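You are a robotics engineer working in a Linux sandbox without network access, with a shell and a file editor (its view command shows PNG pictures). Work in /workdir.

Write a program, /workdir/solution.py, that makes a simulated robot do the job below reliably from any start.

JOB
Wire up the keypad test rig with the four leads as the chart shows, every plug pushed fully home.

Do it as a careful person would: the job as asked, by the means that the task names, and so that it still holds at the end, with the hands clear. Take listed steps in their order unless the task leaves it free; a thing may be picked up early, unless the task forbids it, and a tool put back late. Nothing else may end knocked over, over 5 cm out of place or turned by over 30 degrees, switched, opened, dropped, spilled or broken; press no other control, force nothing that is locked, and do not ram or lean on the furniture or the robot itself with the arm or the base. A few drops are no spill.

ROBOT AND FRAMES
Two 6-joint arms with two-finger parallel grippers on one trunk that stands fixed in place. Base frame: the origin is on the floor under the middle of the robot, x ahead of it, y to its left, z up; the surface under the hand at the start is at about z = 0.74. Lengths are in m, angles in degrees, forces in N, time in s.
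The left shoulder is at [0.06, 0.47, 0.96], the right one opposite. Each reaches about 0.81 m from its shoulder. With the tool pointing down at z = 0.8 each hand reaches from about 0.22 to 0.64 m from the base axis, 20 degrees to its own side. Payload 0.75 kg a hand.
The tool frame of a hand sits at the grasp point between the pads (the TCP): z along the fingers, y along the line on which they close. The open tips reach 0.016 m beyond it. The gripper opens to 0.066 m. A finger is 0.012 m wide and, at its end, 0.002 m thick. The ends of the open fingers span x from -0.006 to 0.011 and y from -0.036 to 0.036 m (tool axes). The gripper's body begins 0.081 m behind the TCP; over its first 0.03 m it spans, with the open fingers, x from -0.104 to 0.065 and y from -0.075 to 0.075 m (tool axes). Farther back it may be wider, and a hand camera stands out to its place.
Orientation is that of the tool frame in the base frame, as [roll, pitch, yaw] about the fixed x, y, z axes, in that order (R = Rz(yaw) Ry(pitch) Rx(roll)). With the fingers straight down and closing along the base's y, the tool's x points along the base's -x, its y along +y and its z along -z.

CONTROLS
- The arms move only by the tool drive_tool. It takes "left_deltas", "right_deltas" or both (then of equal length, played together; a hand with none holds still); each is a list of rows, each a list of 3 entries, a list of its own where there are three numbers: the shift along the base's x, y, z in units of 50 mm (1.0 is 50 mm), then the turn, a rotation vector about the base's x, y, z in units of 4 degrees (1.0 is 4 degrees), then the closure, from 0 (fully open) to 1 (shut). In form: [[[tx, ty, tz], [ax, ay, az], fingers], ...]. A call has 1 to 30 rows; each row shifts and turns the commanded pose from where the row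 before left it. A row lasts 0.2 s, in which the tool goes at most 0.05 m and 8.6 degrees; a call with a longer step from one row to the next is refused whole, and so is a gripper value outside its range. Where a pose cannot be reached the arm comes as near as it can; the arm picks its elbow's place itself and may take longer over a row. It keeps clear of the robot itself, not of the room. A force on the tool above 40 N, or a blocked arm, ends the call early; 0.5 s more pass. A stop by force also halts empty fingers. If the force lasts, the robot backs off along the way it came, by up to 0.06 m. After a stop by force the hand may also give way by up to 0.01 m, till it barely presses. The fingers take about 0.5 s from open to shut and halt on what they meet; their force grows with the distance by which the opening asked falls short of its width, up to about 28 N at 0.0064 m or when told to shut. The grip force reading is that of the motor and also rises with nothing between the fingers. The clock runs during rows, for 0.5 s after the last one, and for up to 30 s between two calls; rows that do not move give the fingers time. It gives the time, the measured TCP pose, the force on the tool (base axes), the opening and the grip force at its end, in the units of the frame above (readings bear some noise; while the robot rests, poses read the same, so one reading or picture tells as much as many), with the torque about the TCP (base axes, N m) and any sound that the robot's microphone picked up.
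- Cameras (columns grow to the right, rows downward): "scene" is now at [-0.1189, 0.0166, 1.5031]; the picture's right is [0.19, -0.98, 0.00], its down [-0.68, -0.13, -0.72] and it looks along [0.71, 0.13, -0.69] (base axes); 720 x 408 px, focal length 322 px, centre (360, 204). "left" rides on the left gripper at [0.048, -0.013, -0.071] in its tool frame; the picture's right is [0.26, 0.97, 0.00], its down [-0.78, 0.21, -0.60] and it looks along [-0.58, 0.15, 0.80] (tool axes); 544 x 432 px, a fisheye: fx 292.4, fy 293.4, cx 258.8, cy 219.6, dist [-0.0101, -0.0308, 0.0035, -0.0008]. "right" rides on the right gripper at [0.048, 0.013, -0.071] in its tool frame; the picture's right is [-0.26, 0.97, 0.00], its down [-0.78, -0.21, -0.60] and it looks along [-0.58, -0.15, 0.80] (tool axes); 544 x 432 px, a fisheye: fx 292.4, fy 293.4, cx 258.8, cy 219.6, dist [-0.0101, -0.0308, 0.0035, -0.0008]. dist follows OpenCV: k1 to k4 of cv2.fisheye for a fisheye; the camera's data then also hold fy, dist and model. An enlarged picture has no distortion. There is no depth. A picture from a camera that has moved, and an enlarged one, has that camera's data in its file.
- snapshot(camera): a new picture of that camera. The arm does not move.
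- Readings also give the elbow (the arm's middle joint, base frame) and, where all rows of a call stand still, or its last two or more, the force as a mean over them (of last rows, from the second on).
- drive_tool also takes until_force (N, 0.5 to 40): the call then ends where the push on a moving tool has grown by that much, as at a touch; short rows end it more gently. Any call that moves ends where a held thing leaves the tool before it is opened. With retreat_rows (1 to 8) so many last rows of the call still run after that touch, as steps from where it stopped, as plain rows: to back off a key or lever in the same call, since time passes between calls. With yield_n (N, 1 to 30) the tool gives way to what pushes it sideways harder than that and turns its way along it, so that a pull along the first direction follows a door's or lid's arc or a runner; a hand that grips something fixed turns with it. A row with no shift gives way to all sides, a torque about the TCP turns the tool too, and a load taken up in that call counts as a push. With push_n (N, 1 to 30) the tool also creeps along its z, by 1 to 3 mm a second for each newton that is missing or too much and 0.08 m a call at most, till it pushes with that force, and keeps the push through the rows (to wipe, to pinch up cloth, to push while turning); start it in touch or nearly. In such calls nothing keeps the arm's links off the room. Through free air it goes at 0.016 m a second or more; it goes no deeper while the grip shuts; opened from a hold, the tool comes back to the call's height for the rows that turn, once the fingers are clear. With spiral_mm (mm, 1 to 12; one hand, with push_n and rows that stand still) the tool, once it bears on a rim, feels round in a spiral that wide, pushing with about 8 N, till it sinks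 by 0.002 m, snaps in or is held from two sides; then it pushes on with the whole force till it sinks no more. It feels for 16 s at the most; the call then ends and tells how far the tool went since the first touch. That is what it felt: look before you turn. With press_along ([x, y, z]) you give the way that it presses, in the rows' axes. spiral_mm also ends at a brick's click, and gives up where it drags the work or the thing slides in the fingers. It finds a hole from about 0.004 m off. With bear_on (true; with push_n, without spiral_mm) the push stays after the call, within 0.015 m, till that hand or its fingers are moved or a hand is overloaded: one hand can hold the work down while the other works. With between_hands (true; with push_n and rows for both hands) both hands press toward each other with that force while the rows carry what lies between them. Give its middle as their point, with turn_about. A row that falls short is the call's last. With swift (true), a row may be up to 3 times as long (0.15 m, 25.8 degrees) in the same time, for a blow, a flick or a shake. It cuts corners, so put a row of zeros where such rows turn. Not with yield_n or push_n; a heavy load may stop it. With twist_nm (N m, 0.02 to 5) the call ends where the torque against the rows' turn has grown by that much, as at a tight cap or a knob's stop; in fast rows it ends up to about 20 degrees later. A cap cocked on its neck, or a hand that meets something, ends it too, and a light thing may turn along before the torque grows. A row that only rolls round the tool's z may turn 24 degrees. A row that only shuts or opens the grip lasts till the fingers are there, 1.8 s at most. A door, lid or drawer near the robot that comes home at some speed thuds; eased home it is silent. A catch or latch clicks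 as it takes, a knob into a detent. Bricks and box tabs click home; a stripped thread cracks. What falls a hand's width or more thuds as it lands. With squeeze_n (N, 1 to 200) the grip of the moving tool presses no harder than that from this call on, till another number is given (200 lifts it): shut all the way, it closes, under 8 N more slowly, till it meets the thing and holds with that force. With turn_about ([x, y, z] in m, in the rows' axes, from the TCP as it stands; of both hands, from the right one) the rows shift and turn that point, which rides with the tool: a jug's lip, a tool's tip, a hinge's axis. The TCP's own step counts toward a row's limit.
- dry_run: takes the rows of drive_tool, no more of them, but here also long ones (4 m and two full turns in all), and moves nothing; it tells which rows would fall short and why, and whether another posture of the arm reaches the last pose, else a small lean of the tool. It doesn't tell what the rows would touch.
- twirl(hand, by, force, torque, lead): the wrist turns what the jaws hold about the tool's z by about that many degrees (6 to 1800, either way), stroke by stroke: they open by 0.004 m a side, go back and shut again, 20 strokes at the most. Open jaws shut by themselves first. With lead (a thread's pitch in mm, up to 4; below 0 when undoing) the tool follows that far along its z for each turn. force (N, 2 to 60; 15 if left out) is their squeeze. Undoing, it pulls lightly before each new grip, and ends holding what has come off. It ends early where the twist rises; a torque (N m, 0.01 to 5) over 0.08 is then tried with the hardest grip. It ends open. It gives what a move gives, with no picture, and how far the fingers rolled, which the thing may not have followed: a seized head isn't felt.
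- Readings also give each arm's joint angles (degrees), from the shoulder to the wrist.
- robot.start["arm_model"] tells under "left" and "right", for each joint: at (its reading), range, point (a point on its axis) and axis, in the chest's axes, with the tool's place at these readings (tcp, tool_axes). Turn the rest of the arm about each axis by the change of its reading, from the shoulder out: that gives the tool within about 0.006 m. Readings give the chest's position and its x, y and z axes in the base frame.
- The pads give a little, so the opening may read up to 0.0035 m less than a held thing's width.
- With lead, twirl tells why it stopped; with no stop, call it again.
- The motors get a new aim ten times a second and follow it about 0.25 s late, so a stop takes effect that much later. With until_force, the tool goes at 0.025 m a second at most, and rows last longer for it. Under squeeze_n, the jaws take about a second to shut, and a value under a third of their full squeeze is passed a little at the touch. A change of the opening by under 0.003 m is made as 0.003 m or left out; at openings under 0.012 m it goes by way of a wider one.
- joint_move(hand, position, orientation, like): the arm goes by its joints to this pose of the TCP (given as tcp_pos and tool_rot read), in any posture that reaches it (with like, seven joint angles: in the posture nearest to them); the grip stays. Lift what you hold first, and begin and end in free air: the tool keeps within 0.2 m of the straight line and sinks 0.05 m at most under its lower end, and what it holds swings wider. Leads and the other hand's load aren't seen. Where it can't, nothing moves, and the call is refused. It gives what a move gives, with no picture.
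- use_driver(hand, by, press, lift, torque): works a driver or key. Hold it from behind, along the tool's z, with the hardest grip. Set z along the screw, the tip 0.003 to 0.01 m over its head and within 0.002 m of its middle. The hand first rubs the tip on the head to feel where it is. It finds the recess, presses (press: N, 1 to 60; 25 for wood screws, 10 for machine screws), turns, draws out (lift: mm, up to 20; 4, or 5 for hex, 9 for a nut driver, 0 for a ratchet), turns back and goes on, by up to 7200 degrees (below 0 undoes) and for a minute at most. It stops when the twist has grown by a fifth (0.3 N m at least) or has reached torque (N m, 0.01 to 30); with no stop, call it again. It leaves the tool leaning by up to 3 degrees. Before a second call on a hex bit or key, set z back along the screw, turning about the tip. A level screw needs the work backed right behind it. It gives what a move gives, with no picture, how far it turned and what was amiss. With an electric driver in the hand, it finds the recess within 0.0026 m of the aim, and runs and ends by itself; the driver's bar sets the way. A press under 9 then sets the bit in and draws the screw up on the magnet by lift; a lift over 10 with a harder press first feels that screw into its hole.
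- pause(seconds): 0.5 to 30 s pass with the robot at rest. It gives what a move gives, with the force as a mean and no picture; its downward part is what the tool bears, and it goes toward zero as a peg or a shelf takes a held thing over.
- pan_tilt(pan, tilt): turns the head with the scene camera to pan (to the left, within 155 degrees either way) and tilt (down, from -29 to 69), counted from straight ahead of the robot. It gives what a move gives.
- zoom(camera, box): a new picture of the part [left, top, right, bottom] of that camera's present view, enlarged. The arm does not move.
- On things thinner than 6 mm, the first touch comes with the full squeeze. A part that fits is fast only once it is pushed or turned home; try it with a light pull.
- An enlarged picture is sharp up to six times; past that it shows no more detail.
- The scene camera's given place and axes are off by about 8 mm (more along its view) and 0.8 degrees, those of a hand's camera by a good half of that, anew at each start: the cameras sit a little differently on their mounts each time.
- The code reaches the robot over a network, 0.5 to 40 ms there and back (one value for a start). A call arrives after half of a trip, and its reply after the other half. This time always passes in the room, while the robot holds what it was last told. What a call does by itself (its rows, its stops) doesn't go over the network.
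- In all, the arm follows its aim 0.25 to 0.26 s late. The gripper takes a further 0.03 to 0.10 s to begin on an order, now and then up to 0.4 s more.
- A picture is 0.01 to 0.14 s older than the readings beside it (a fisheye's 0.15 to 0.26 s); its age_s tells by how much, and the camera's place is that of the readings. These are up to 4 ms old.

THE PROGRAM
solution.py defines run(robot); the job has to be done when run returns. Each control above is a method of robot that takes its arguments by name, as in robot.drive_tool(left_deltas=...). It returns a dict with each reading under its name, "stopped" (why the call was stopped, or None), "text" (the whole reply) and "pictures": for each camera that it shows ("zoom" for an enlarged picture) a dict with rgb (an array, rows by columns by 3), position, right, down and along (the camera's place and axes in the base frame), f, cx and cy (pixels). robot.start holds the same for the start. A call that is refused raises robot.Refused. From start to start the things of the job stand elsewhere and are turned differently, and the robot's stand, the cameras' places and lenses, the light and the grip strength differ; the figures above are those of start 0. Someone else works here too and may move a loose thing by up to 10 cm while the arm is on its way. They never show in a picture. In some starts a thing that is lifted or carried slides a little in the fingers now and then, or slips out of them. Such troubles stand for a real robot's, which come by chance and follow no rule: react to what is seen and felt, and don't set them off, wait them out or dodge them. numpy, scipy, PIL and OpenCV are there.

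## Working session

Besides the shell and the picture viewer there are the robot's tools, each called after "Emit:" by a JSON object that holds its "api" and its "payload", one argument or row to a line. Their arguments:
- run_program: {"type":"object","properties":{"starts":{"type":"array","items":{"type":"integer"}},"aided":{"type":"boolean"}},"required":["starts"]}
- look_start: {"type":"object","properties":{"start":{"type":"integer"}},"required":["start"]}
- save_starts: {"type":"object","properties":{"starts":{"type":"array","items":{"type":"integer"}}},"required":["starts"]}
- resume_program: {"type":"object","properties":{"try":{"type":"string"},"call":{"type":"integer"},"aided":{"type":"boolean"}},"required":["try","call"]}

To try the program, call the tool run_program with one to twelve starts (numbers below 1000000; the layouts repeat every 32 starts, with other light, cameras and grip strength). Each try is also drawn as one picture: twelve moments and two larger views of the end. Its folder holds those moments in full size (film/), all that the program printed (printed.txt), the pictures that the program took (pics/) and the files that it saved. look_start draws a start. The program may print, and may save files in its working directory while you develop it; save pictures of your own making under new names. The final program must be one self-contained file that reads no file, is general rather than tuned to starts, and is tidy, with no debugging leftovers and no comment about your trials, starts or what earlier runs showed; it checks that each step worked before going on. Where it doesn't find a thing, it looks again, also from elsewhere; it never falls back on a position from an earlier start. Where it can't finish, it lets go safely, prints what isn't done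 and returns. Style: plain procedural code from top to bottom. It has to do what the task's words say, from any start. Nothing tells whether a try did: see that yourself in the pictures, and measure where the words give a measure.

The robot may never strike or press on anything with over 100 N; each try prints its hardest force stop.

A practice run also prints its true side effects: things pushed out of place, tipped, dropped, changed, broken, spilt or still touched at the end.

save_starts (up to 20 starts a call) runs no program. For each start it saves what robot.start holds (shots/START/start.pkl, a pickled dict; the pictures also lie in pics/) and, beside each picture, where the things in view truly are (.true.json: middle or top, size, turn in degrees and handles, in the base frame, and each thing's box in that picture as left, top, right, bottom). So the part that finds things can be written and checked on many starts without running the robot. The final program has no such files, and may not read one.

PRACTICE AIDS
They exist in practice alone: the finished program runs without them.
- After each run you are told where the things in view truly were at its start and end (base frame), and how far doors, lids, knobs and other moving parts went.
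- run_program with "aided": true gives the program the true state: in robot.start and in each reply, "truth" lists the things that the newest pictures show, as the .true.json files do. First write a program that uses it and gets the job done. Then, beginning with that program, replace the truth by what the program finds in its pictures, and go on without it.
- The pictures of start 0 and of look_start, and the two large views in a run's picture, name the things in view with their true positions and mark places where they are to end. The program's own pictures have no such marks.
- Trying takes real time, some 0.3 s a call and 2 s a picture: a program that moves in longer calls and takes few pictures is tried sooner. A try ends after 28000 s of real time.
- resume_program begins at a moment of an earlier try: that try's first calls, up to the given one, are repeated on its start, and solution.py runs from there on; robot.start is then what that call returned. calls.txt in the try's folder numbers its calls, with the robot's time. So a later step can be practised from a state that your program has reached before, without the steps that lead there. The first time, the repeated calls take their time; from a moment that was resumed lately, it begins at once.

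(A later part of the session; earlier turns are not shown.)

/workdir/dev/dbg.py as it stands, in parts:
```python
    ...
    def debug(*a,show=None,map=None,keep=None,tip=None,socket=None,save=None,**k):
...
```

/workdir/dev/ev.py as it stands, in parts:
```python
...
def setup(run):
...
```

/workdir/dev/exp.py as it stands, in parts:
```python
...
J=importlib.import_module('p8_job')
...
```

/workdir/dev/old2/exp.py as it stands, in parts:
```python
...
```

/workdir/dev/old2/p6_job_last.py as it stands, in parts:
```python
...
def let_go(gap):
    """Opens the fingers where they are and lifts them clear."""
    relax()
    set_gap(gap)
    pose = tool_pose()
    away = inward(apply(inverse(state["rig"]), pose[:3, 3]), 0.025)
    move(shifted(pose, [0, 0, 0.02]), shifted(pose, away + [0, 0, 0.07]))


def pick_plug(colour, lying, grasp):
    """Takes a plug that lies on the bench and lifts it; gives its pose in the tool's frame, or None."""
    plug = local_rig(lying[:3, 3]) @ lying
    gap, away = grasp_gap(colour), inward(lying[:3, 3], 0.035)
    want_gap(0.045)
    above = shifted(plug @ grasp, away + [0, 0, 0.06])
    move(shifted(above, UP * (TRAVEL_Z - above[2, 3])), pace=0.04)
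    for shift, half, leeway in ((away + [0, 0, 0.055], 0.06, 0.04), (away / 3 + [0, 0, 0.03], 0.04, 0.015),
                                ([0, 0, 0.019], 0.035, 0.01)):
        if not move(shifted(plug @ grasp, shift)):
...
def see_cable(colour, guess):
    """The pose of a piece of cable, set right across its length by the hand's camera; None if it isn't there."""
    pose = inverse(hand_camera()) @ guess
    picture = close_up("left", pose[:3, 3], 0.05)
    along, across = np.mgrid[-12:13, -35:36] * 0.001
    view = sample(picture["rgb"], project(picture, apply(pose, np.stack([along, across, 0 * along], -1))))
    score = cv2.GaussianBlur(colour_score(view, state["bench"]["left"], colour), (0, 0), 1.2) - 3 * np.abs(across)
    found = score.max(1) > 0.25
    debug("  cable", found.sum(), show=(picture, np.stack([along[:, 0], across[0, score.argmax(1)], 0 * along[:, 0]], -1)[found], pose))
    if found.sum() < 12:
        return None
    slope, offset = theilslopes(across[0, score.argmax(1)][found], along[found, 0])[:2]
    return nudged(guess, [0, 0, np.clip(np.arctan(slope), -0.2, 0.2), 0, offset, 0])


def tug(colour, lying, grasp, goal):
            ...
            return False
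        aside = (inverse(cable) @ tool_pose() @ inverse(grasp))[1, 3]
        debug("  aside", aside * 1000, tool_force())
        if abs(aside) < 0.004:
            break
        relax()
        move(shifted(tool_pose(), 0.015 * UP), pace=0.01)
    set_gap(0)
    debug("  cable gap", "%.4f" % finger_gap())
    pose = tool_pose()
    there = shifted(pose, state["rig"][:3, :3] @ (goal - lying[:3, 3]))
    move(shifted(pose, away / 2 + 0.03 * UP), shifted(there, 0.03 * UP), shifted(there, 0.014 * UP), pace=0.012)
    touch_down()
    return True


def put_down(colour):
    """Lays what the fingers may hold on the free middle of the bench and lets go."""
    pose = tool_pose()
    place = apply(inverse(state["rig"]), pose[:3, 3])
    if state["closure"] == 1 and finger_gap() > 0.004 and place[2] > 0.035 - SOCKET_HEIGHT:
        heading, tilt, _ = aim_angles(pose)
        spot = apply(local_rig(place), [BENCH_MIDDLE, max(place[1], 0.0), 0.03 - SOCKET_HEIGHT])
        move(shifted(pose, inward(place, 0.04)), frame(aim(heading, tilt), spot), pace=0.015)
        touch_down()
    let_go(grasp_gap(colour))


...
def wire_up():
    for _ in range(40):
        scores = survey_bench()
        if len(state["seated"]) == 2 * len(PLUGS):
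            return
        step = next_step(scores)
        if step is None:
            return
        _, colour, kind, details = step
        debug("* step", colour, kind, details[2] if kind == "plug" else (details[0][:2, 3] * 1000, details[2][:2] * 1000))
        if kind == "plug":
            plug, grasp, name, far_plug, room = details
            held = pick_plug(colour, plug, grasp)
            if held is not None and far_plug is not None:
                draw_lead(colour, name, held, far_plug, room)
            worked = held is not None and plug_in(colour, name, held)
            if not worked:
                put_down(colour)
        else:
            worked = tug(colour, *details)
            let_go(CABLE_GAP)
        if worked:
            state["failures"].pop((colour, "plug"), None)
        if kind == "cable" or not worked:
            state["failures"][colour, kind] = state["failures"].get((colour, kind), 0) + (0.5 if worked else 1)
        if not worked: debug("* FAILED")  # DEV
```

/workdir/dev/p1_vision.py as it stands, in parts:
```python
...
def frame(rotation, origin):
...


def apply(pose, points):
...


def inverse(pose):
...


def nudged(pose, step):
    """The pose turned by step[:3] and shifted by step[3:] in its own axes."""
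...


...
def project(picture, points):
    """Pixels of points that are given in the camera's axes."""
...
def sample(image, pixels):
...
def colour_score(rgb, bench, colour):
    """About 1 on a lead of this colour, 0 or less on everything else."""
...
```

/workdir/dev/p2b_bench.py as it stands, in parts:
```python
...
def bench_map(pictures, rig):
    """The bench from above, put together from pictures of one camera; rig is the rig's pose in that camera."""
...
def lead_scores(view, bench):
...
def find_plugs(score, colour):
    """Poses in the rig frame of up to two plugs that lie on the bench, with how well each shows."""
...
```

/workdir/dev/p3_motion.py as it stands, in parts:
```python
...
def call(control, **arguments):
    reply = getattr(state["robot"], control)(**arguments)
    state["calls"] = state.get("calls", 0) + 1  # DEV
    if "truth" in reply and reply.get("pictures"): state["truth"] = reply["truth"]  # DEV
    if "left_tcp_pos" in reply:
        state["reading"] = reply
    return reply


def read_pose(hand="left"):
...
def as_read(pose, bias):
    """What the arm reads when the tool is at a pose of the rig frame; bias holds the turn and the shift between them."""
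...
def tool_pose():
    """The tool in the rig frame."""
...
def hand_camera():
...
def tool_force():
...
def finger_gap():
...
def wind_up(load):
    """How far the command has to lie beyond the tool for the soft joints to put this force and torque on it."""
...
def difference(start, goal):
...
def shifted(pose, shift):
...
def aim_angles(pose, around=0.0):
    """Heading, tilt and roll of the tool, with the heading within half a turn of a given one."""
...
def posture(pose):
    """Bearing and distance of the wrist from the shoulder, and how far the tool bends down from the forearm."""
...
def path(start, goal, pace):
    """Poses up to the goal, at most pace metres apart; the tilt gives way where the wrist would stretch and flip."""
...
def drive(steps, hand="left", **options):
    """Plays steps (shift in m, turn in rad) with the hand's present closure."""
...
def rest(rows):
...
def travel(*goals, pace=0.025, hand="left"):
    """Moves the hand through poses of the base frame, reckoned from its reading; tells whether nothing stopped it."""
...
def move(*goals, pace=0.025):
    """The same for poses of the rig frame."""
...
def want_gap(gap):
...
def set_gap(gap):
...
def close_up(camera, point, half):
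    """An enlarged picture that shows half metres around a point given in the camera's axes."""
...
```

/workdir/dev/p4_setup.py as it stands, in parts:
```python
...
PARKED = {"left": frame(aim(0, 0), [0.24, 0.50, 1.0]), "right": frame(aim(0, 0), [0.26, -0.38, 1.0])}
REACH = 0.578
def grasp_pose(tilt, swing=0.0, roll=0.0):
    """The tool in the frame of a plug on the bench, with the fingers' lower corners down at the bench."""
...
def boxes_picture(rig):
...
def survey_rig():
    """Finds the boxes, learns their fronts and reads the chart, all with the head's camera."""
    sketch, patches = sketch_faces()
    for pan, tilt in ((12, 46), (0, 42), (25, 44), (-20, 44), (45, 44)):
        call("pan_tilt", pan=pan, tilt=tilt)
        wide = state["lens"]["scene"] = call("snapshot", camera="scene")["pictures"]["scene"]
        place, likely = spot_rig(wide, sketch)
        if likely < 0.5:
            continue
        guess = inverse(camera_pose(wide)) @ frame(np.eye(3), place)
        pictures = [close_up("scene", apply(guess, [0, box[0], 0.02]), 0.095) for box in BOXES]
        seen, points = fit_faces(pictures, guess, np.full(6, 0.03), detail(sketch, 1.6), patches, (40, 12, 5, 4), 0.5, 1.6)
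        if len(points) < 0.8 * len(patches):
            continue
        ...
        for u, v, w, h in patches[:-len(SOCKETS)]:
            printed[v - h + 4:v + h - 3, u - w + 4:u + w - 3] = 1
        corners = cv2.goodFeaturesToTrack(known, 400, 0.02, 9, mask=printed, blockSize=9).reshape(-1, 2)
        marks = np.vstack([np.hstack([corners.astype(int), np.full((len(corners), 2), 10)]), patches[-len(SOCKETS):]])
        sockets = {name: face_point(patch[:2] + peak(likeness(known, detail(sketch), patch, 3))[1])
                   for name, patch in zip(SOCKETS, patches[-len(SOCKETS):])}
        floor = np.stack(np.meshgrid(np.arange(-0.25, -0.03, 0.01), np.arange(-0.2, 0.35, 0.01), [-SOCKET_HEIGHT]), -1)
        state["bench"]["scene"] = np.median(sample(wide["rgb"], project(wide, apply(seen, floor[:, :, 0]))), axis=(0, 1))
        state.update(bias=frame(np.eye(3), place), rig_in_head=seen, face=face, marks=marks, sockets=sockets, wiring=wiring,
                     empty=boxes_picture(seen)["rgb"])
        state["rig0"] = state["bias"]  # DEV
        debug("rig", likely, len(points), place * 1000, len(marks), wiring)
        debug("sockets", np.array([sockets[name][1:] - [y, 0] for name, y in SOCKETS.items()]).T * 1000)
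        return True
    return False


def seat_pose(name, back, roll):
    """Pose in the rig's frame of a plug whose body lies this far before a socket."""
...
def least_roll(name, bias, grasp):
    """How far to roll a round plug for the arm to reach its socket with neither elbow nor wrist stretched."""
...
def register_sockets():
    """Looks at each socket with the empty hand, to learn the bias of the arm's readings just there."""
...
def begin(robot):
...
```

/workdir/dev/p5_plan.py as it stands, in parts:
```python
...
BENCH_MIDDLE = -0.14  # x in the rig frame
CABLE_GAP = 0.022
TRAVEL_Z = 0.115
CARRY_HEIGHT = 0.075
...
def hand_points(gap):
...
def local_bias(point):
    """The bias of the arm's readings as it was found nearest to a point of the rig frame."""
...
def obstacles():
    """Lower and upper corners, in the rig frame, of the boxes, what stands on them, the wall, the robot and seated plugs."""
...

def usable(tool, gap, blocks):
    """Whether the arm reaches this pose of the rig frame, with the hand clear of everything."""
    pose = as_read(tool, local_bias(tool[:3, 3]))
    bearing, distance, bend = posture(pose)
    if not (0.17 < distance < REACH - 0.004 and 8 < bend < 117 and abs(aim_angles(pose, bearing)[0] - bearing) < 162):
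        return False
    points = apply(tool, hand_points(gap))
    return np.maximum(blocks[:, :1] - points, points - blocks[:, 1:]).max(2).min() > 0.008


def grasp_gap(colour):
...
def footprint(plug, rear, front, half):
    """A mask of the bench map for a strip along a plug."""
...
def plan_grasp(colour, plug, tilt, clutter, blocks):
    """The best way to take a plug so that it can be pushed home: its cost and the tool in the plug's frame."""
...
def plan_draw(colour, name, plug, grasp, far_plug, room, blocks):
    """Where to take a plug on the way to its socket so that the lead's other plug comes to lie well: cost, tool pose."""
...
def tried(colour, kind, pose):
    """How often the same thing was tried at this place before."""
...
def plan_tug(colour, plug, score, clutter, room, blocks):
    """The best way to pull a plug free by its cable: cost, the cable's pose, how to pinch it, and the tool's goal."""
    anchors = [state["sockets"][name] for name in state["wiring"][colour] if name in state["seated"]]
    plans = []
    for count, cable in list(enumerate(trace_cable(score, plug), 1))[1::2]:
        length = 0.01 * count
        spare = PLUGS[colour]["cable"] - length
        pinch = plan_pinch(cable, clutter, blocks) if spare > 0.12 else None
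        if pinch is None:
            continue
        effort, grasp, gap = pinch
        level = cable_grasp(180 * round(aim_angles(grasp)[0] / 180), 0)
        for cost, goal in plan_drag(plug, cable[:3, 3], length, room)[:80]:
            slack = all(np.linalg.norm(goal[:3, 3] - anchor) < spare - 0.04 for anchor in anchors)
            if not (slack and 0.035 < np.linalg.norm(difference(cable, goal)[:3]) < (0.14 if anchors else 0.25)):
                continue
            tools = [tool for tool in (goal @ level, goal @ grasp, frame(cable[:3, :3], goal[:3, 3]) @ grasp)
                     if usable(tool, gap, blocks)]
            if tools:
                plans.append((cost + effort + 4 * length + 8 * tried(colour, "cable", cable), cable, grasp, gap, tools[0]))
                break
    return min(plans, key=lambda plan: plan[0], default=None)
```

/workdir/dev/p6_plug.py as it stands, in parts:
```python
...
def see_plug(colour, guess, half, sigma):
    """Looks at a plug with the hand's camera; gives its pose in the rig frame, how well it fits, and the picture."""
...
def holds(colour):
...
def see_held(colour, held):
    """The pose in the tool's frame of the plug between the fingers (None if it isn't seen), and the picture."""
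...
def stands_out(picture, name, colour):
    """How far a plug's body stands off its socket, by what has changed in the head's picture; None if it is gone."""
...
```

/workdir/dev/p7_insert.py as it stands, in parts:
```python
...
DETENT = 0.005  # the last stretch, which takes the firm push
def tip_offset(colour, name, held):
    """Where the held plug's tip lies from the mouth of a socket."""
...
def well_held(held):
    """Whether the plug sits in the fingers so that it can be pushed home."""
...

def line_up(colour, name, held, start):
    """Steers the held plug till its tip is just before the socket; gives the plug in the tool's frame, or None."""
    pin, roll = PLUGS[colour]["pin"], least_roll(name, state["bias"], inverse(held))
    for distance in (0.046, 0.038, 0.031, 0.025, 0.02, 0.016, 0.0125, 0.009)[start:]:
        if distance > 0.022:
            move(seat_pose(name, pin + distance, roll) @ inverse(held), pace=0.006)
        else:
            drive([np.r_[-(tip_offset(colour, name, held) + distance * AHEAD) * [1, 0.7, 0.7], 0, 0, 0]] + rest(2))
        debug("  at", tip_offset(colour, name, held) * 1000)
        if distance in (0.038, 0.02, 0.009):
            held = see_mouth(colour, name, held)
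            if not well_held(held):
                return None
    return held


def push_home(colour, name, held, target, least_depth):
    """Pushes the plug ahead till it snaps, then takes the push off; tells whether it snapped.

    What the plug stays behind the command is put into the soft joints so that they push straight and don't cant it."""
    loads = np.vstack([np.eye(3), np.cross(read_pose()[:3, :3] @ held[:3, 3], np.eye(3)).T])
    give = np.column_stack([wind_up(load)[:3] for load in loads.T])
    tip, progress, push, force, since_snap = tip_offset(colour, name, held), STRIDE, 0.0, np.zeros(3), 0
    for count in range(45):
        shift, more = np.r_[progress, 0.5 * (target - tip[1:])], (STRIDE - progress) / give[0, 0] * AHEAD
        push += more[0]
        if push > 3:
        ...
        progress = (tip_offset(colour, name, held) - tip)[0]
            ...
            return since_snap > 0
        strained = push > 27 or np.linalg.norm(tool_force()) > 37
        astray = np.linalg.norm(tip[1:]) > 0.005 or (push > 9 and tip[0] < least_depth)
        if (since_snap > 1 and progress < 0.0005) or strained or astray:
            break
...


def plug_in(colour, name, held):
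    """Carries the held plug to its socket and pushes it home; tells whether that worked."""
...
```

```bash
cd /workdir/dev; python3 - <<'E'
def sub(f,a,b):
    s=open(f).read(); assert s.count(a)==1,(f,a,s.count(a)); open(f,'w').write(s.replace(a,b))
sub('p5_plan.py','''def usable(tool, gap, blocks):
    """Whether the arm reaches this pose of the rig frame, with the hand clear of everything."""
    pose = as_read(tool, local_bias(tool[:3, 3]))
    bearing, distance, bend = posture(pose)
    if not (0.17 < distance < REACH - 0.004 and 8 < bend < 117 and abs(aim_angles(pose, bearing)[0] - bearing) < 162):
        return False
''','''def wrist_turn(tool):
    """How far the hand is turned from the arm's bearing at this pose of the rig frame."""
    pose = as_read(tool, local_bias(tool[:3, 3]))
    bearing = posture(pose)[0]
    return aim_angles(pose, bearing)[0] - bearing


def usable(tool, gap, blocks):
    """Whether the arm reaches this pose of the rig frame, with the hand clear of everything."""
    _, distance, bend = posture(as_read(tool, local_bias(tool[:3, 3])))
    if not (0.17 < distance < REACH - 0.004 and 8 < bend < 117 and abs(wrist_turn(tool)) < 162):
        return False
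''')
sub('p5_plan.py','''                     if usable(tool, gap, blocks)]''','''                     if usable(tool, gap, blocks) and abs(wrist_turn(tool) - wrist_turn(cable @ grasp)) < 120]''')
s=open('p7_insert.py').read()
s=s.replace('''        strained = push > 27 or np.linalg.norm(tool_force()) > 37
''','').replace('or strained or astray','or push > 27 or astray')
s=s[:s.index('def plug_in')]+'''def press_in(colour, name, held, target, least_depth):
    """Pushes till the plug snaps, anew as long as it is in the hole; tells whether it snapped."""
    for _ in range(3):
        snapped = push_home(colour, name, held, target, least_depth)
        debug("* pushed", name, snapped, tip_offset(colour, name, held) * 1000, tool_force())
        if snapped or tip_offset(colour, name, held)[0] < max(least_depth, 0.003):
            break
    return snapped


def leave_plug(colour):
    set_gap(grasp_gap(colour))
    pose = tool_pose()
    move(shifted(pose, -0.02 * pose[:3, 2]), shifted(pose, -0.07 * pose[:3, 2]), pace=0.01)


def plug_in(colour, name, held):
    """Carries the held plug to its socket and pushes it home; tells whether that worked."""
    state["bias"], pin = state["local"][name], PLUGS[colour]["pin"]
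    roll = least_roll(name, state["bias"], inverse(held))
    move(shifted(seat_pose(name, 0.08, roll) @ inverse(held), UP * (CARRY_HEIGHT - SOCKET_HEIGHT + 0.012)), pace=0.02)
    for attempt, target in enumerate(([0, 0.3], [0, 0.3], [0, 1.4], [0, -0.8], [1, 0.3], [-1, 0.3])):
        held = line_up(colour, name, held, roll)
        if held is None:
            break
        debug("  lined", save=(colour, name, held))
        if press_in(colour, name, held, np.array(target) / 1000, pin - DETENT - 0.002 if attempt < 2 else 0):
            state["seated"][name] = colour
            leave_plug(colour)
            return True
        for _ in range(12):
            depth = tip_offset(colour, name, held)[0]
            if depth > -0.02:
                move(seat_pose(name, pin - depth + 0.006, roll) @ inverse(held), pace=0.003)
    move(shifted(tool_pose(), -0.04 * AHEAD), pace=0.01)
    return False


def push_again(colour, name, out):
    """Takes hold of a plug that stands out of its socket and pushes it home."""
    state["bias"], grasp = state["local"][name], grasp_pose(state["tilt"][name])
    plug = seat_pose(name, out, least_roll(name, state["bias"], grasp))
    tool = plug @ grasp
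    want_gap(grasp_gap(colour) + 0.004)
    move(shifted(tool, 0.03 * UP - 0.09 * tool[:3, 2]), pace=0.03)
    for back in (0.05, 0.035, 0.02, 0.02, 0.01, 0.0, 0.0):
        move(shifted(tool, -back * tool[:3, 2]), pace=0.006)
        if back > 0.015:
            seen, share, _ = see_plug(colour, plug, 0.04, [0.02, 0.03, 0.03, 0.005, 0.005, 0.005], state["empty"] is None)
            if share > 0.5:
                state["bias"] = shifted(state["bias"], seen[:3, 3] - plug[:3, 3])
    set_gap(0)
    if holds(colour):
        push_home(colour, name, inverse(tool_pose()) @ plug, np.zeros(2), 0)
    leave_plug(colour)
'''
s=s.replace(', state["empty"] is None)',')')
s=s.replace('''def line_up(colour, name, held, start):''','''def line_up(colour, name, held, roll):''')
s=s.replace('''    pin, roll = PLUGS[colour]["pin"], least_roll(name, state["bias"], inverse(held))
    for distance in (0.046, 0.038, 0.031, 0.025, 0.02, 0.016, 0.0125, 0.009)[start:]:
        if distance > 0.022:
            move(seat_pose(name, pin + distance, roll) @ inverse(held), pace=0.006)''','''    for distance in (0.046, 0.038, 0.031, 0.025, 0.02, 0.016, 0.0125, 0.009):
        if distance > 0.022:
            move(seat_pose(name, PLUGS[colour]["pin"] + distance, roll) @ inverse(held), pace=0.006)''')
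open('p7_insert.py','w').write(s)
E
cat > p8_job.py <<'E'
from p7_insert import *

POOR = 9  # a step that costs more is done only when a closer look finds no better one


def rise():
    pose = tool_pose()
    return as_read(shifted(pose, UP * max(0.0, TRAVEL_Z - pose[2, 3])), state["bias"])


def check_plugs():
    """Parks the hand and looks at the seated plugs: forgets those that are gone, and gives those that stand out."""
    travel(rise(), PARKED["left"], pace=0.04)
    if not state["seated"]:
        return {}
    picture = boxes_picture(state["rig_in_head"])
    outs = {name: stands_out(picture, name, colour) for name, colour in state["seated"].items()}
    debug("outs", {name: out if out is None else round(out * 1000, 1) for name, out in outs.items()})
    state["seated"] = {name: colour for name, colour in state["seated"].items() if outs[name] is not None}
    return {name: outs[name] for name in state["seated"] if outs[name] > 0.001}


def survey_from_head():
    """Gives, for each colour, where the bench map shows its lead."""
    rig = state["rig_in_head"]
    view = bench_map([close_up("scene", apply(rig, [-0.165, y, -0.04]), 0.175) for y in (-0.18, 0.29)], rig)
    debug("survey", map=view)
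    return lead_scores(view, state["bench"]["scene"])


def survey_from_hand(heading):
    """The same for a part of the bench from the hand's camera, which also sees behind the robot's platform."""
    state["bias"] = local_bias([0, 0.1, 0])
    want_gap(OPEN_GAP)
    travel(frame(aim(heading, 0), [0.28, 0.25, 0.95]), pace=0.04)
    view = bench_map([call("snapshot", camera="left")["pictures"]["left"]], inverse(hand_camera()))
    debug("hand survey", map=view)
    return lead_scores(view, state["bench"]["left"])


def inward(point, most):
    """A shift of at most so much from a point toward the free middle of the bench."""
    return AHEAD * np.clip(BENCH_MIDDLE - point[0], -most, most)


def touch_down():
    """Lowers the hand till it bears on the bench; tells whether nothing else stopped it."""
    for _ in range(4):
        height = read_pose()[2, 3]
        if drive(rest(7), push_n=5, press_along=[0, 0, -1])["stopped"]:
            return False
        debug("  touch", (height - read_pose()[2, 3]) * 1000, tool_pose()[:3, 3] * 1000, tool_force())
        if height - read_pose()[2, 3] < 0.0015:
            break
    return True


def let_go(gap):
    """Opens the fingers where they are and lifts them clear."""
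    set_gap(gap)
    pose = tool_pose()
    move(shifted(pose, 0.02 * UP), shifted(pose, inward(pose[:3, 3], 0.025) + 0.07 * UP))


def pick_plug(colour, plug, grasp):
    """Takes a plug that lies on the bench and lifts it; gives its pose in the tool's frame, or None."""
    state["bias"] = local_bias(plug[:3, 3])
    gap, away = grasp_gap(colour), inward(plug[:3, 3], 0.035)
    want_gap(0.045)
    above = shifted(plug @ grasp, away)
    move(shifted(above, UP * (TRAVEL_Z - above[2, 3])), pace=0.04)
    for shift, half, leeway in ((away + [0, 0, 0.055], 0.06, 0.04), (away / 3 + [0, 0, 0.03], 0.04, 0.015),
                                ([0, 0, 0.019], 0.035, 0.01)):
        if not move(shifted(plug @ grasp, shift)):
            return None
        seen, share, _ = see_plug(colour, plug, half, [0.06, 0.06, 0.15, 0.02, 0.02, 0.02])
        debug("  off", pp(inverse(plug) @ seen))
        if share < 0.45 or np.linalg.norm(difference(plug, seen)[:3]) > leeway:
            return None
        plug = seen
        want_gap(gap + 0.004)
    want_gap(gap)
    for _ in range(2):
        move(shifted(plug @ grasp, [0, 0, 0.016]), pace=0.01)
    if not (move(shifted(plug @ grasp, [0, 0, 0.004]), pace=0.004) and touch_down()):
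        return None
    debug("  down", pp(inverse(plug) @ tool_pose() @ inverse(grasp)), tool_force())
    set_gap(0)
    debug("  shut", "%.4f" % finger_gap(), tool_force())
    if not holds(colour):
        return None
    pose = tool_pose()
    move(shifted(pose, [0, 0, 0.025]), shifted(pose, away + [0, 0, CARRY_HEIGHT]), pace=0.015)
    return see_held(colour, inverse(grasp_pose(aim_angles(grasp)[1])))[0]


def put_down(colour):
    """Lays what the fingers may hold on the free middle of the bench and lets go."""
    pose = tool_pose()
    if state["closure"] == 1 and finger_gap() > 0.004 and pose[2, 3] > 0.035 - SOCKET_HEIGHT:
        spot = [BENCH_MIDDLE, max(pose[1, 3], 0.0), 0.03 - SOCKET_HEIGHT]
        move(shifted(pose, inward(pose[:3, 3], 0.04)), frame(aim(*aim_angles(pose)[:2]), spot), pace=0.015)
        touch_down()
    let_go(grasp_gap(colour) + 0.006)


def connect(colour, plug, grasp, name, draw):
    """Takes a plug from the bench to its socket, by way of a pose that draws the lead's other plug into the open."""
    held = pick_plug(colour, plug, grasp)
    if well_held(held) and draw is not None:
        move(draw, pace=0.015)
    if not (well_held(held) and plug_in(colour, name, held)):
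        debug("* FAILED")
        put_down(colour)


def see_cable(colour, guess):
    """The pose of a piece of cable, set right across its length by the hand's camera; None if it isn't there."""
    pose = inverse(hand_camera()) @ guess
    picture = close_up("left", pose[:3, 3], 0.05)
    along, across = np.mgrid[-12:13, -35:36] * 0.001
    view = sample(picture["rgb"], project(picture, apply(pose, np.stack([along, across, 0 * along], -1))))
    score = cv2.GaussianBlur(colour_score(view, state["bench"]["left"], colour), (0, 0), 1.2) - 3 * np.abs(across)
    found = score.max(1) > 0.25
    debug("  cable", found.sum(), show=(picture, np.stack([along[:, 0], across[0, score.argmax(1)], 0 * along[:, 0]], -1)[found], pose))
    if found.sum() < 12:
        return None
    slope, offset = theilslopes(across[0, score.argmax(1)][found], along[found, 0])[:2]
    return nudged(guess, [0, 0, np.clip(np.arctan(slope), -0.2, 0.2), 0, offset, 0])


def pinch_cable(colour, lying, grasp, gap):
    """Sets the fingers on the bench astride a piece of cable and shuts them; tells whether they have it."""
    state["bias"] = local_bias(lying[:3, 3])
    cable, away = shifted(lying, -0.006 * UP), inward(lying[:3, 3], 0.025)
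    want_gap(gap + 0.008)
    above = shifted(cable @ grasp, away)
    move(shifted(above, UP * (TRAVEL_Z - above[2, 3])), pace=0.04)
    for shift in (away + 0.045 * UP, away / 3 + 0.024 * UP):
        cable = see_cable(colour, cable) if move(shifted(cable @ grasp, shift)) else None
        if cable is None:
            return False
        want_gap(gap)
    for _ in range(3):
        for _ in range(2):
            move(shifted(cable @ grasp, 0.012 * UP), pace=0.01)
        if not touch_down():
            return False
        lowest = min(apply(tool_pose(), hand_points(gap))[:, 2])
        cable = see_cable(colour, shifted(cable, UP * (lowest + 0.002 - cable[2, 3])))
        if cable is None:
            return False
        aside = (inverse(cable) @ tool_pose() @ inverse(grasp))[1, 3]
        debug("  aside", aside * 1000, aim_angles(tool_pose()), tool_pose()[:3, 3] * 1000, tool_force())
        if abs(aside) < 0.004:
            break
        move(shifted(tool_pose(), 0.02 * UP), pace=0.01)
    set_gap(0.013)
    touch_down()
    drive([wind_up([0, 0, -5, 0, 0, 0]) - np.r_[0.008 * abs(grasp[2, 1]) * UP, 0, 0, 0]])
    debug("  preload", tool_pose()[:3, 3] * 1000, tool_force())
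    set_gap(0)
    debug("  cable gap", "%.4f" % finger_gap(), tool_pose()[:3, 3] * 1000, tool_force())
    return 0.0012 < finger_gap() < 0.0045


def tug(colour, cable, grasp, gap, goal):
    """Takes a lead by its cable and draws it to where its plug lies free."""
    if pinch_cable(colour, cable, grasp, gap):
        pose = tool_pose()
        there = shifted(goal, UP * (pose[2, 3] - goal[2, 3]))
        move(shifted(pose, inward(pose[:3, 3], 0.012) + 0.04 * UP), shifted(there, 0.04 * UP), shifted(there, 0.02 * UP),
             pace=0.012)
        debug("  carried", "%.4f" % finger_gap())
        touch_down()
    else: debug("* FAILED")  # DEV
    let_go(CABLE_GAP)


def lead_steps(colour, scores, plugs, blocks):
    """What can be done for a lead now, each as (cost, action, the action's details)."""
    free = [name for name in state["wiring"][colour] if name not in state["seated"]]
    others = np.float32(np.max([scores[other] for other in PLUGS if other != colour], axis=0) > 0.3)
    for other in PLUGS:
        for plug in plugs[other] if other != colour else []:
            others = np.maximum(others, footprint(plug, -BODY, PLUGS[other]["pin"], 0.005))
    room = cv2.distanceTransform(np.uint8(others == 0), cv2.DIST_L2, 3) * np.float32(CELL)
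    awkward = least_roll(free[-1], state["local"][free[-1]], grasp_pose(26)) < -25
    # Seated plugs would hem in the loose ones that lie just before them.
    hindrance = 3 * sum(plugs[other][0][0, 3] > -0.12 and -0.02 < plugs[other][0][1, 3] - SOCKETS[name] < 0.08
                        for name in free for other in PLUGS if other != colour and plugs[other])
    steps = []
    for index, plug in enumerate(plugs[colour]):
        name = free[-1] if awkward else free[index]
        own = (scores[colour] > 0.3) * (1 - footprint(plug, -0.055, 0.02, PLUGS[colour]["half"][0] + 0.004))
        plan = plan_grasp(colour, plug, state["tilt"][name], np.maximum(others, own), blocks)
        trouble = POOR
        if plan:
            trouble = plan[0] + 4 * tried(colour, connect, plug)
            later, draw = (POOR if len(free) == 2 else 0), None
            if len(plugs[colour]) == 2:
                later, draw = plan_draw(colour, name, plug, plan[1], plugs[colour][1 - index], room, blocks)
                later = later / 2 + hindrance + 5 * index
            steps.append((trouble + later, connect, (plug, plan[1], name, draw)))
        tugging = plan_tug(colour, plug, scores[colour], others, room, blocks) if trouble > 3.5 and index == 0 else None
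        if tugging:
            steps.append((tugging[0] / 2 + (-3 if len(free) == 2 and not plan else 4.5), tug, tugging[1:]))
    debug("  options", colour, [(plug[:2, 3] * 1000, round(aim_angles(plug @ grasp_pose(0))[0])) for plug in plugs[colour]], hindrance, [(round(float(o[0]), 1), o[1].__name__) for o in steps])
    return steps


def next_step(scores):
    """The best thing to do now, as (cost, colour, action, details). A begun lead goes first, then those near the boxes."""
    blocks, steps, plugs = obstacles(), [], {}
    for colour, ends in state["wiring"].items():
        count = sum(name not in state["seated"] for name in ends)
        plugs[colour] = sorted((plug for plug, _ in find_plugs(scores[colour], colour)[:count]), key=lambda plug: -plug[1, 3])
    for colour in PLUGS:
        if plugs[colour]:
            wait = -30 * plugs[colour][0][0, 3] if colour not in state["seated"].values() else -2
            steps += [(cost + wait, cost, colour, *step) for cost, *step in lead_steps(colour, scores, plugs, blocks)]
    return min(steps, key=lambda step: step[0])[1:] if steps else (np.inf, None, None, None)


def wire_up():
    for _ in range(state.get("steps", 20)):  # DEV
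        loose = [(name, out) for name, out in check_plugs().items() if tried(name, push_again, seat_pose(name, 0, 0)) < 2]
        if loose:
            name, out = loose[0]
            debug("* step again", name, out * 1000)
            state["tried"].append((name, push_again, state["sockets"][name]))
            push_again(state["seated"][name], name, out)
            continue
        if len(state["seated"]) == 2 * len(PLUGS):
            return
        step = next_step(survey_from_head())
        for heading in (90, -90, 0):
            if step[0] > POOR:
                step = min(step, next_step(survey_from_hand(heading)), key=lambda step: step[0])
        cost, colour, action, details = step
        if action is None:
            return
        debug("* step", colour, action.__name__, cost, details[0][:2, 3] * 1000, aim_angles(details[1]), details[2], None if details[3] is None else details[3][:2, 3] * 1000)
        state["tried"].append((colour, action, details[0][:3, 3]))
        action(colour, *details)
E
cat >> ev.py <<'E'
def run_of(s): return sorted(glob.glob('../runs/03[67]_start%d'%s))[-1]
def load_map(f):
    from PIL import Image
    v=np.array(Image.open(f));o=np.zeros((*MAP_SIZE,3),np.uint8);o[:len(v)]=v[:MAP_SIZE[0]];return o
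E
cat > t.py <<'E'
from ev import *
import time
J.HOOK[0]=lambda *a,**k:print(*a)
for s in range(16):
    setup(run_of(s));print('== start',s)
    view=load_map(sorted(glob.glob(run_of(s)+'/m*.png'))[0]);t=time.time()
    cost,colour,action,d=next_step(lead_scores(view,state['bench']['scene']))
    print('  ->',colour,action.__name__,'%.1f'%cost,d[0][:2,3]*1000,aim_angles(d[1]),d[2],None if d[3] is None else d[3][:2,3]*1000,'%.1fs'%(time.time()-t))
E
python3 t.py
```

```text
== start 0
  options red [(array([-50.6, 179.5]), 92), (array([-32.1, -212.9]), -86)] 0 [(4.8, 'connect')]
  options green [(array([-196.2, 342.1]), 90), (array([-190.3, -161.5]), -89)] 3 [(3.0, 'connect'), (8.0, 'connect')]
  options yellow [(array([-75.6, 392.9]), 81), (array([-125.5, -105.5]), -91)] 0 [(2.6, 'connect'), (16.6, 'connect')]
  options blue [(array([-139.0, 343.0]), 90), (array([-135.2, -229.7]), -89)] 3 [(4.0, 'connect')]
  -> yellow connect 2.6 [-75.6 392.9] [  0.0  26.0  -8.0] C [-98.8 397.3] 2.3s
== start 1
  options red [(array([-63.8, 164.1]), 95), (array([-26.5, -226.6]), -83)] 0 [(4.4, 'connect')]
  options green [(array([-193.6, 288.4]), 91), (array([-179.7, -215.2]), -88)] 3 [(4.2, 'connect'), (9.6, 'connect')]
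  options yellow [(array([-125.3, 267.9]), 96), (array([-60.5, -229.3]), -80)] 0 [(5.2, 'connect'), (4.6, 'tug')]
  options blue [(array([-203.4, 427.5]), 88), (array([-208.4, -145.3]), -90)] 0 [(0.5, 'connect'), (5.0, 'connect')]
  -> red connect 4.4 [-63.8 164.1] [ -8.0  26.0 -16.0] 5 V [-225.5 397.4] 2.4s
== start 2
  options red [(array([-72.0, 252.6]), 94), (array([-25.0, -136.2]), -81)] 0 [(3.1, 'connect')]
  options green [(array([-172.8, 299.0]), 98), (array([-94.8, -197.7]), -80)] 3 [(3.2, 'connect')]
  options yellow [(array([-14.9, 215.9]), 80), (array([-90.7, -278.8]), -90)] 3 [(-1.5, 'tug')]
  options blue [(array([-228.5, 278.2]), 94), (array([-172.0, -292.3]), -81)] 0 [(0.3, 'connect')]
  -> yellow tug -1.5 [-39.5 100.6] [-20.0  22.0 -12.0] 0.027 [-221.4 160.1] 2.4s
== start 3
  options red [(array([-82.1, 300.1]), 94), (array([-58.9, -91.2]), -79)] 0 [(3.0, 'connect'), (19.4, 'connect')]
  options green [(array([-104.3, 228.6]), 90), (array([-98.0, -275.1]), -88)] 3 [(3.4, 'connect'), (8.7, 'connect')]
  options yellow [(array([-38.0, 219.2]), 85), (array([-65.7, -281.0]), -90)] 6 [(-1.4, 'tug'), (16.8, 'connect')]
  options blue [(array([-214.2, 306.9]), 89), (array([-212.1, -266.4]), -89)] 0 [(4.3, 'connect'), (9.7, 'connect')]
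  -> yellow tug -1.4 [-44.8 161.7] [-20.0  22.0 -12.0] 0.027 [-160.6 -61.2] 2.4s
== start 4
  options red [(array([-68.2, 211.8]), 88), (array([-109.3, -178.1]), -98)] 0 [(2.8, 'connect'), (6.6, 'connect')]
  options green [(array([-162.2, 255.2]), 86), (array([-187.8, -247.8]), -92)] 3 [(3.1, 'connect'), (8.0, 'connect')]
  options yellow [(array([-125.0, 174.8]), 88), (array([-149.7, -326.2]), -90)] 3 [(5.4, 'connect')]
  options blue [(array([-125.1, 305.8]), 99), (array([-44.8, -255.2]), -74)] 0 [(4.3, 'connect')]
  -> red connect 2.8 [-68.2 211.8] [ -8.0  26.0  -8.0] 5 V [-181.8 317.7] 2.3s
== start 5
  options red [(array([-93.4, 158.9]), 85), (array([-126.5, -232.4]), -94)] 0 [(0.3, 'connect')]
  options green [(array([-152.5, 277.8]), 87), (array([-170.5, -225.7]), -91)] 3 [(3.2, 'connect'), (10.0, 'connect')]
  options yellow [(array([-33.9, 257.0]), 85), (array([-63.4, -243.4]), -90)] 0 [(-1.4, 'tug')]
  options blue [(array([-261.0, 314.5]), 92), (array([-227.2, -258.3]), -85)] 0 [(1.4, 'connect')]
  -> yellow tug -1.4 [-40.5 199.4] [-40.0  22.0 -12.0] 0.032 [-161.4 200.0] 2.5s
== start 6
  options red [(array([-155.8, 184.2]), 97), (array([-97.1, -202.3]), -82)] 0 [(0.6, 'connect')]
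  options green [(array([-86.3, 300.3]), 94), (array([-37.0, -200.5]), -82)] 3 [(6.2, 'connect')]
  options yellow [(array([-116.9, 204.3]), 110), (array([-133.2, -275.3]), -69)] 3 [(6.8, 'connect')]
  options blue [(array([-248.1, 275.5]), 90), (array([-233.9, -297.8]), -87)] 0 [(0.5, 'connect')]
  -> red connect 0.6 [-155.8 184.2] [  0.0  26.0   0.0] 5 V [-222.2 377.1] 2.3s
== start 7
  options red [(array([-73.8, 166.2]), 104), (array([-71.4, -218.6]), -103)] 0 [(11.3, 'connect'), (6.4, 'tug'), (10.7, 'connect')]
  options green [(array([-88.7, 243.5]), 78), (array([-182.9, -250.8]), -99)] 6 [(6.1, 'connect'), (11.8, 'connect')]
  options yellow [(array([-38.4, 251.0]), 82), (array([-111.1, -242.5]), -90)] 3 [(-1.5, 'tug'), (12.4, 'connect')]
  options blue [(array([-192.4, 441.6]), 87), (array([-200.0, -131.3]), -90)] 0 [(1.3, 'connect'), (7.0, 'connect')]
  -> yellow tug -1.5 [-83.4  19.2] [-180.0  22.0   0.0] 0.022 [-199.4 -158.8] 2.7s
== start 8
  options red [(array([-33.1, 231.2]), 80), (array([-96.6, -155.8]), -97)] 0 [(4.0, 'connect'), (7.2, 'connect')]
  options green [(array([-221.0, 358.1]), 108), (array([-191.1, -136.2]), -89)] 3 [(3.0, 'connect'), (8.0, 'connect')]
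  options yellow [(array([-106.9, 291.2]), 85), (array([-173.4, -203.4]), -110)] 3 [(4.2, 'connect'), (8.0, 'connect')]
  options blue [(array([-217.6, 233.6]), 100), (array([-104.5, -328.4]), -78)] 0 [(1.0, 'connect')]
  -> red connect 4.0 [-33.1 231.2] [ -8.0  26.0 -22.0] 5 V [-221.9 258.6] 2.4s
== start 9
  options red [(array([-72.8, 217.0]), 96), (array([-24.9, -172.8]), -81)] 0 [(4.5, 'connect')]
  options green [(array([-128.7, 325.5]), 96), (array([-66.3, -173.8]), -81)] 3 [(3.8, 'connect'), (9.0, 'connect')]
  options yellow [(array([-141.1, 170.4]), 90), (array([-140.6, -331.5]), -89)] 3 [(3.4, 'connect')]
  options blue [(array([-162.5, 359.4]), 83), (array([-221.0, -210.5]), -94)] 0 [(1.6, 'connect'), (6.6, 'connect')]
  -> blue connect 1.6 [-162.5 359.4] [  0.0  20.0   0.0] A [-97.7 459.0] 2.3s
== start 10
  options red [(array([-44.9, 136.7]), 85), (array([-111.6, -249.0]), -95)] 0 [(13.0, 'connect'), (5.8, 'tug')]
  options green [(array([-55.7, 215.8]), 88), (array([-172.0, -270.0]), -103)] 3 [(5.7, 'connect')]
  options yellow [(array([-118.7, 229.6]), 82), (array([-49.2, -258.5]), -81)] 6 [(7.4, 'connect')]
  options blue [(array([-233.4, 213.6]), 87), (array([-260.4, -359.6]), -91)] 0 [(0.6, 'connect')]
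  -> red tug 5.8 [-55.1  59.5] [  0.0  22.0 -12.0] 0.022 [-201.1 -40.8] 2.3s
== start 11
  options red [(array([-57.5, 191.9]), 93), (array([-31.8, -200.3]), -85)] 0 [(4.1, 'connect')]
  options green [(array([-168.8, 321.0]), 85), (array([-135.9, -179.1]), -85)] 6 [(6.5, 'connect'), (14.5, 'connect')]
  options yellow [(array([-115.5, 215.1]), 89), (array([-129.9, -286.4]), -90)] 0 [(0.6, 'connect')]
  options blue [(array([-201.2, 258.1]), 91), (array([-182.2, -316.5]), -86)] 0 [(0.5, 'connect')]
  -> yellow connect 0.6 [-115.5 215.1] [  0.0  26.0   0.0] C [-99.7 437.3] 2.3s
== start 12
  options red [(array([-136.8, 115.6]), 102), (array([-111.3, -274.2]), -91)] 0 [(11.5, 'connect'), (5.1, 'tug')]
  options green [(array([-104.7, 210.3]), 95), (array([-62.1, -291.1]), -83)] 0 [(1.7, 'connect')]
  options yellow [(array([-134.5, 202.1]), 82), (array([-175.2, -298.0]), -91)] 3 [(3.4, 'connect')]
  options blue [(array([-147.1, 389.8]), 80), (array([-240.1, -175.5]), -98)] 0 [(0.0, 'connect'), (5.0, 'connect')]
  -> blue connect 0.0 [-147.1 389.8] [  0.0  26.0   0.0] A [-156.9 377.0] 2.3s
== start 13
  options red [(array([-50.2, 306.8]), 87), (array([-63.7, -85.7]), -91)] 0 [(4.8, 'connect'), (9.6, 'connect')]
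  options green [(array([-100.4, 365.8]), 90), (array([-91.8, -137.5]), -88)] 0 [(0.8, 'connect'), (5.6, 'connect')]
  options yellow [(array([-153.3, 373.2]), 90), (array([-127.7, -124.1]), -79)] 3 [(3.6, 'connect'), (8.0, 'connect')]
  options blue [(array([-114.0, 292.0]), 89), (array([-157.8, -277.8]), -93)] 3 [(13.7, 'connect'), (5.3, 'tug')]
  -> green connect 0.8 [-100.4 365.8] [  0.0  26.0   0.0] TRIG [-220.1 397.3] 2.4s
== start 14
  options red [(array([-85.0, 186.4]), 98), (array([-95.0, -201.2]), -99)] 0 [(1.9, 'connect'), (7.8, 'connect')]
  options green [(array([-111.6, 357.4]), 84), (array([-152.4, -144.3]), -93)] 6 [(6.0, 'connect'), (11.0, 'connect')]
  options yellow [(array([-114.0, 167.7]), 91), (array([-29.9, -323.0]), -80)] 0 [(1.0, 'connect')]
  options blue [(array([-250.5, 333.8]), 92), (array([-221.8, -239.0]), -86)] 3 [(0.2, 'tug'), (14.0, 'connect')]
  -> red connect 1.9 [-85.0 186.4] [  0.0  26.0  -8.0] LAMP [-223.9 216.9] 2.5s
== start 15
  options red [(array([-21.4, 189.9]), 82), (array([-29.5, -202.3]), -84)] 0 [(-1.2, 'tug')]
  options green [(array([-40.7, 257.2]), 82), (array([-116.3, -239.4]), -97)] 3 [(7.0, 'connect')]
  options yellow [(array([-154.7, 376.8]), 90), (array([-125.0, -124.0]), -84)] 3 [(3.1, 'connect'), (8.9, 'connect')]
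  options blue [(array([-174.8, 449.0]), 87), (array([-193.0, -123.5]), -90)] 0 [(0.0, 'connect'), (5.0, 'connect')]
  -> red tug -1.2 [-33.6 112.9] [-40.0  22.0 -12.0] 0.032 [-163.3 241.7] 2.4s
```

```bash
cd /workdir/dev; python3 - <<'E'
def sub(f,a,b):
    s=open(f).read(); assert s.count(a)==1,(f,a,s.count(a)); open(f,'w').write(s.replace(a,b))
sub('p8_job.py','''wait = -30 * plugs[colour][0][0, 3] if colour not in state["seated"].values() else -2''','''wait = -2 if colour in state["seated"].values() else -40 * np.mean([plug[0, 3] for plug in plugs[colour]])''')
E
cd ..; cat > solution.py <<'E'
import sys; sys.path.insert(0,'/workdir/dev')
from exp import *
def run(robot):
    if begin(robot):
        register_sockets()
        state['steps']=1
        if state['rig0'][1,3]>0.15:
            ls=J.lead_steps
            J.lead_steps=lambda c,*a: ls(c,*a) if c=='blue' else []
        wire_up()
        check_plugs();survey_from_head()
        for h in (90,-90,0): survey_from_hand(h)
E
```

```text
(no output)
```

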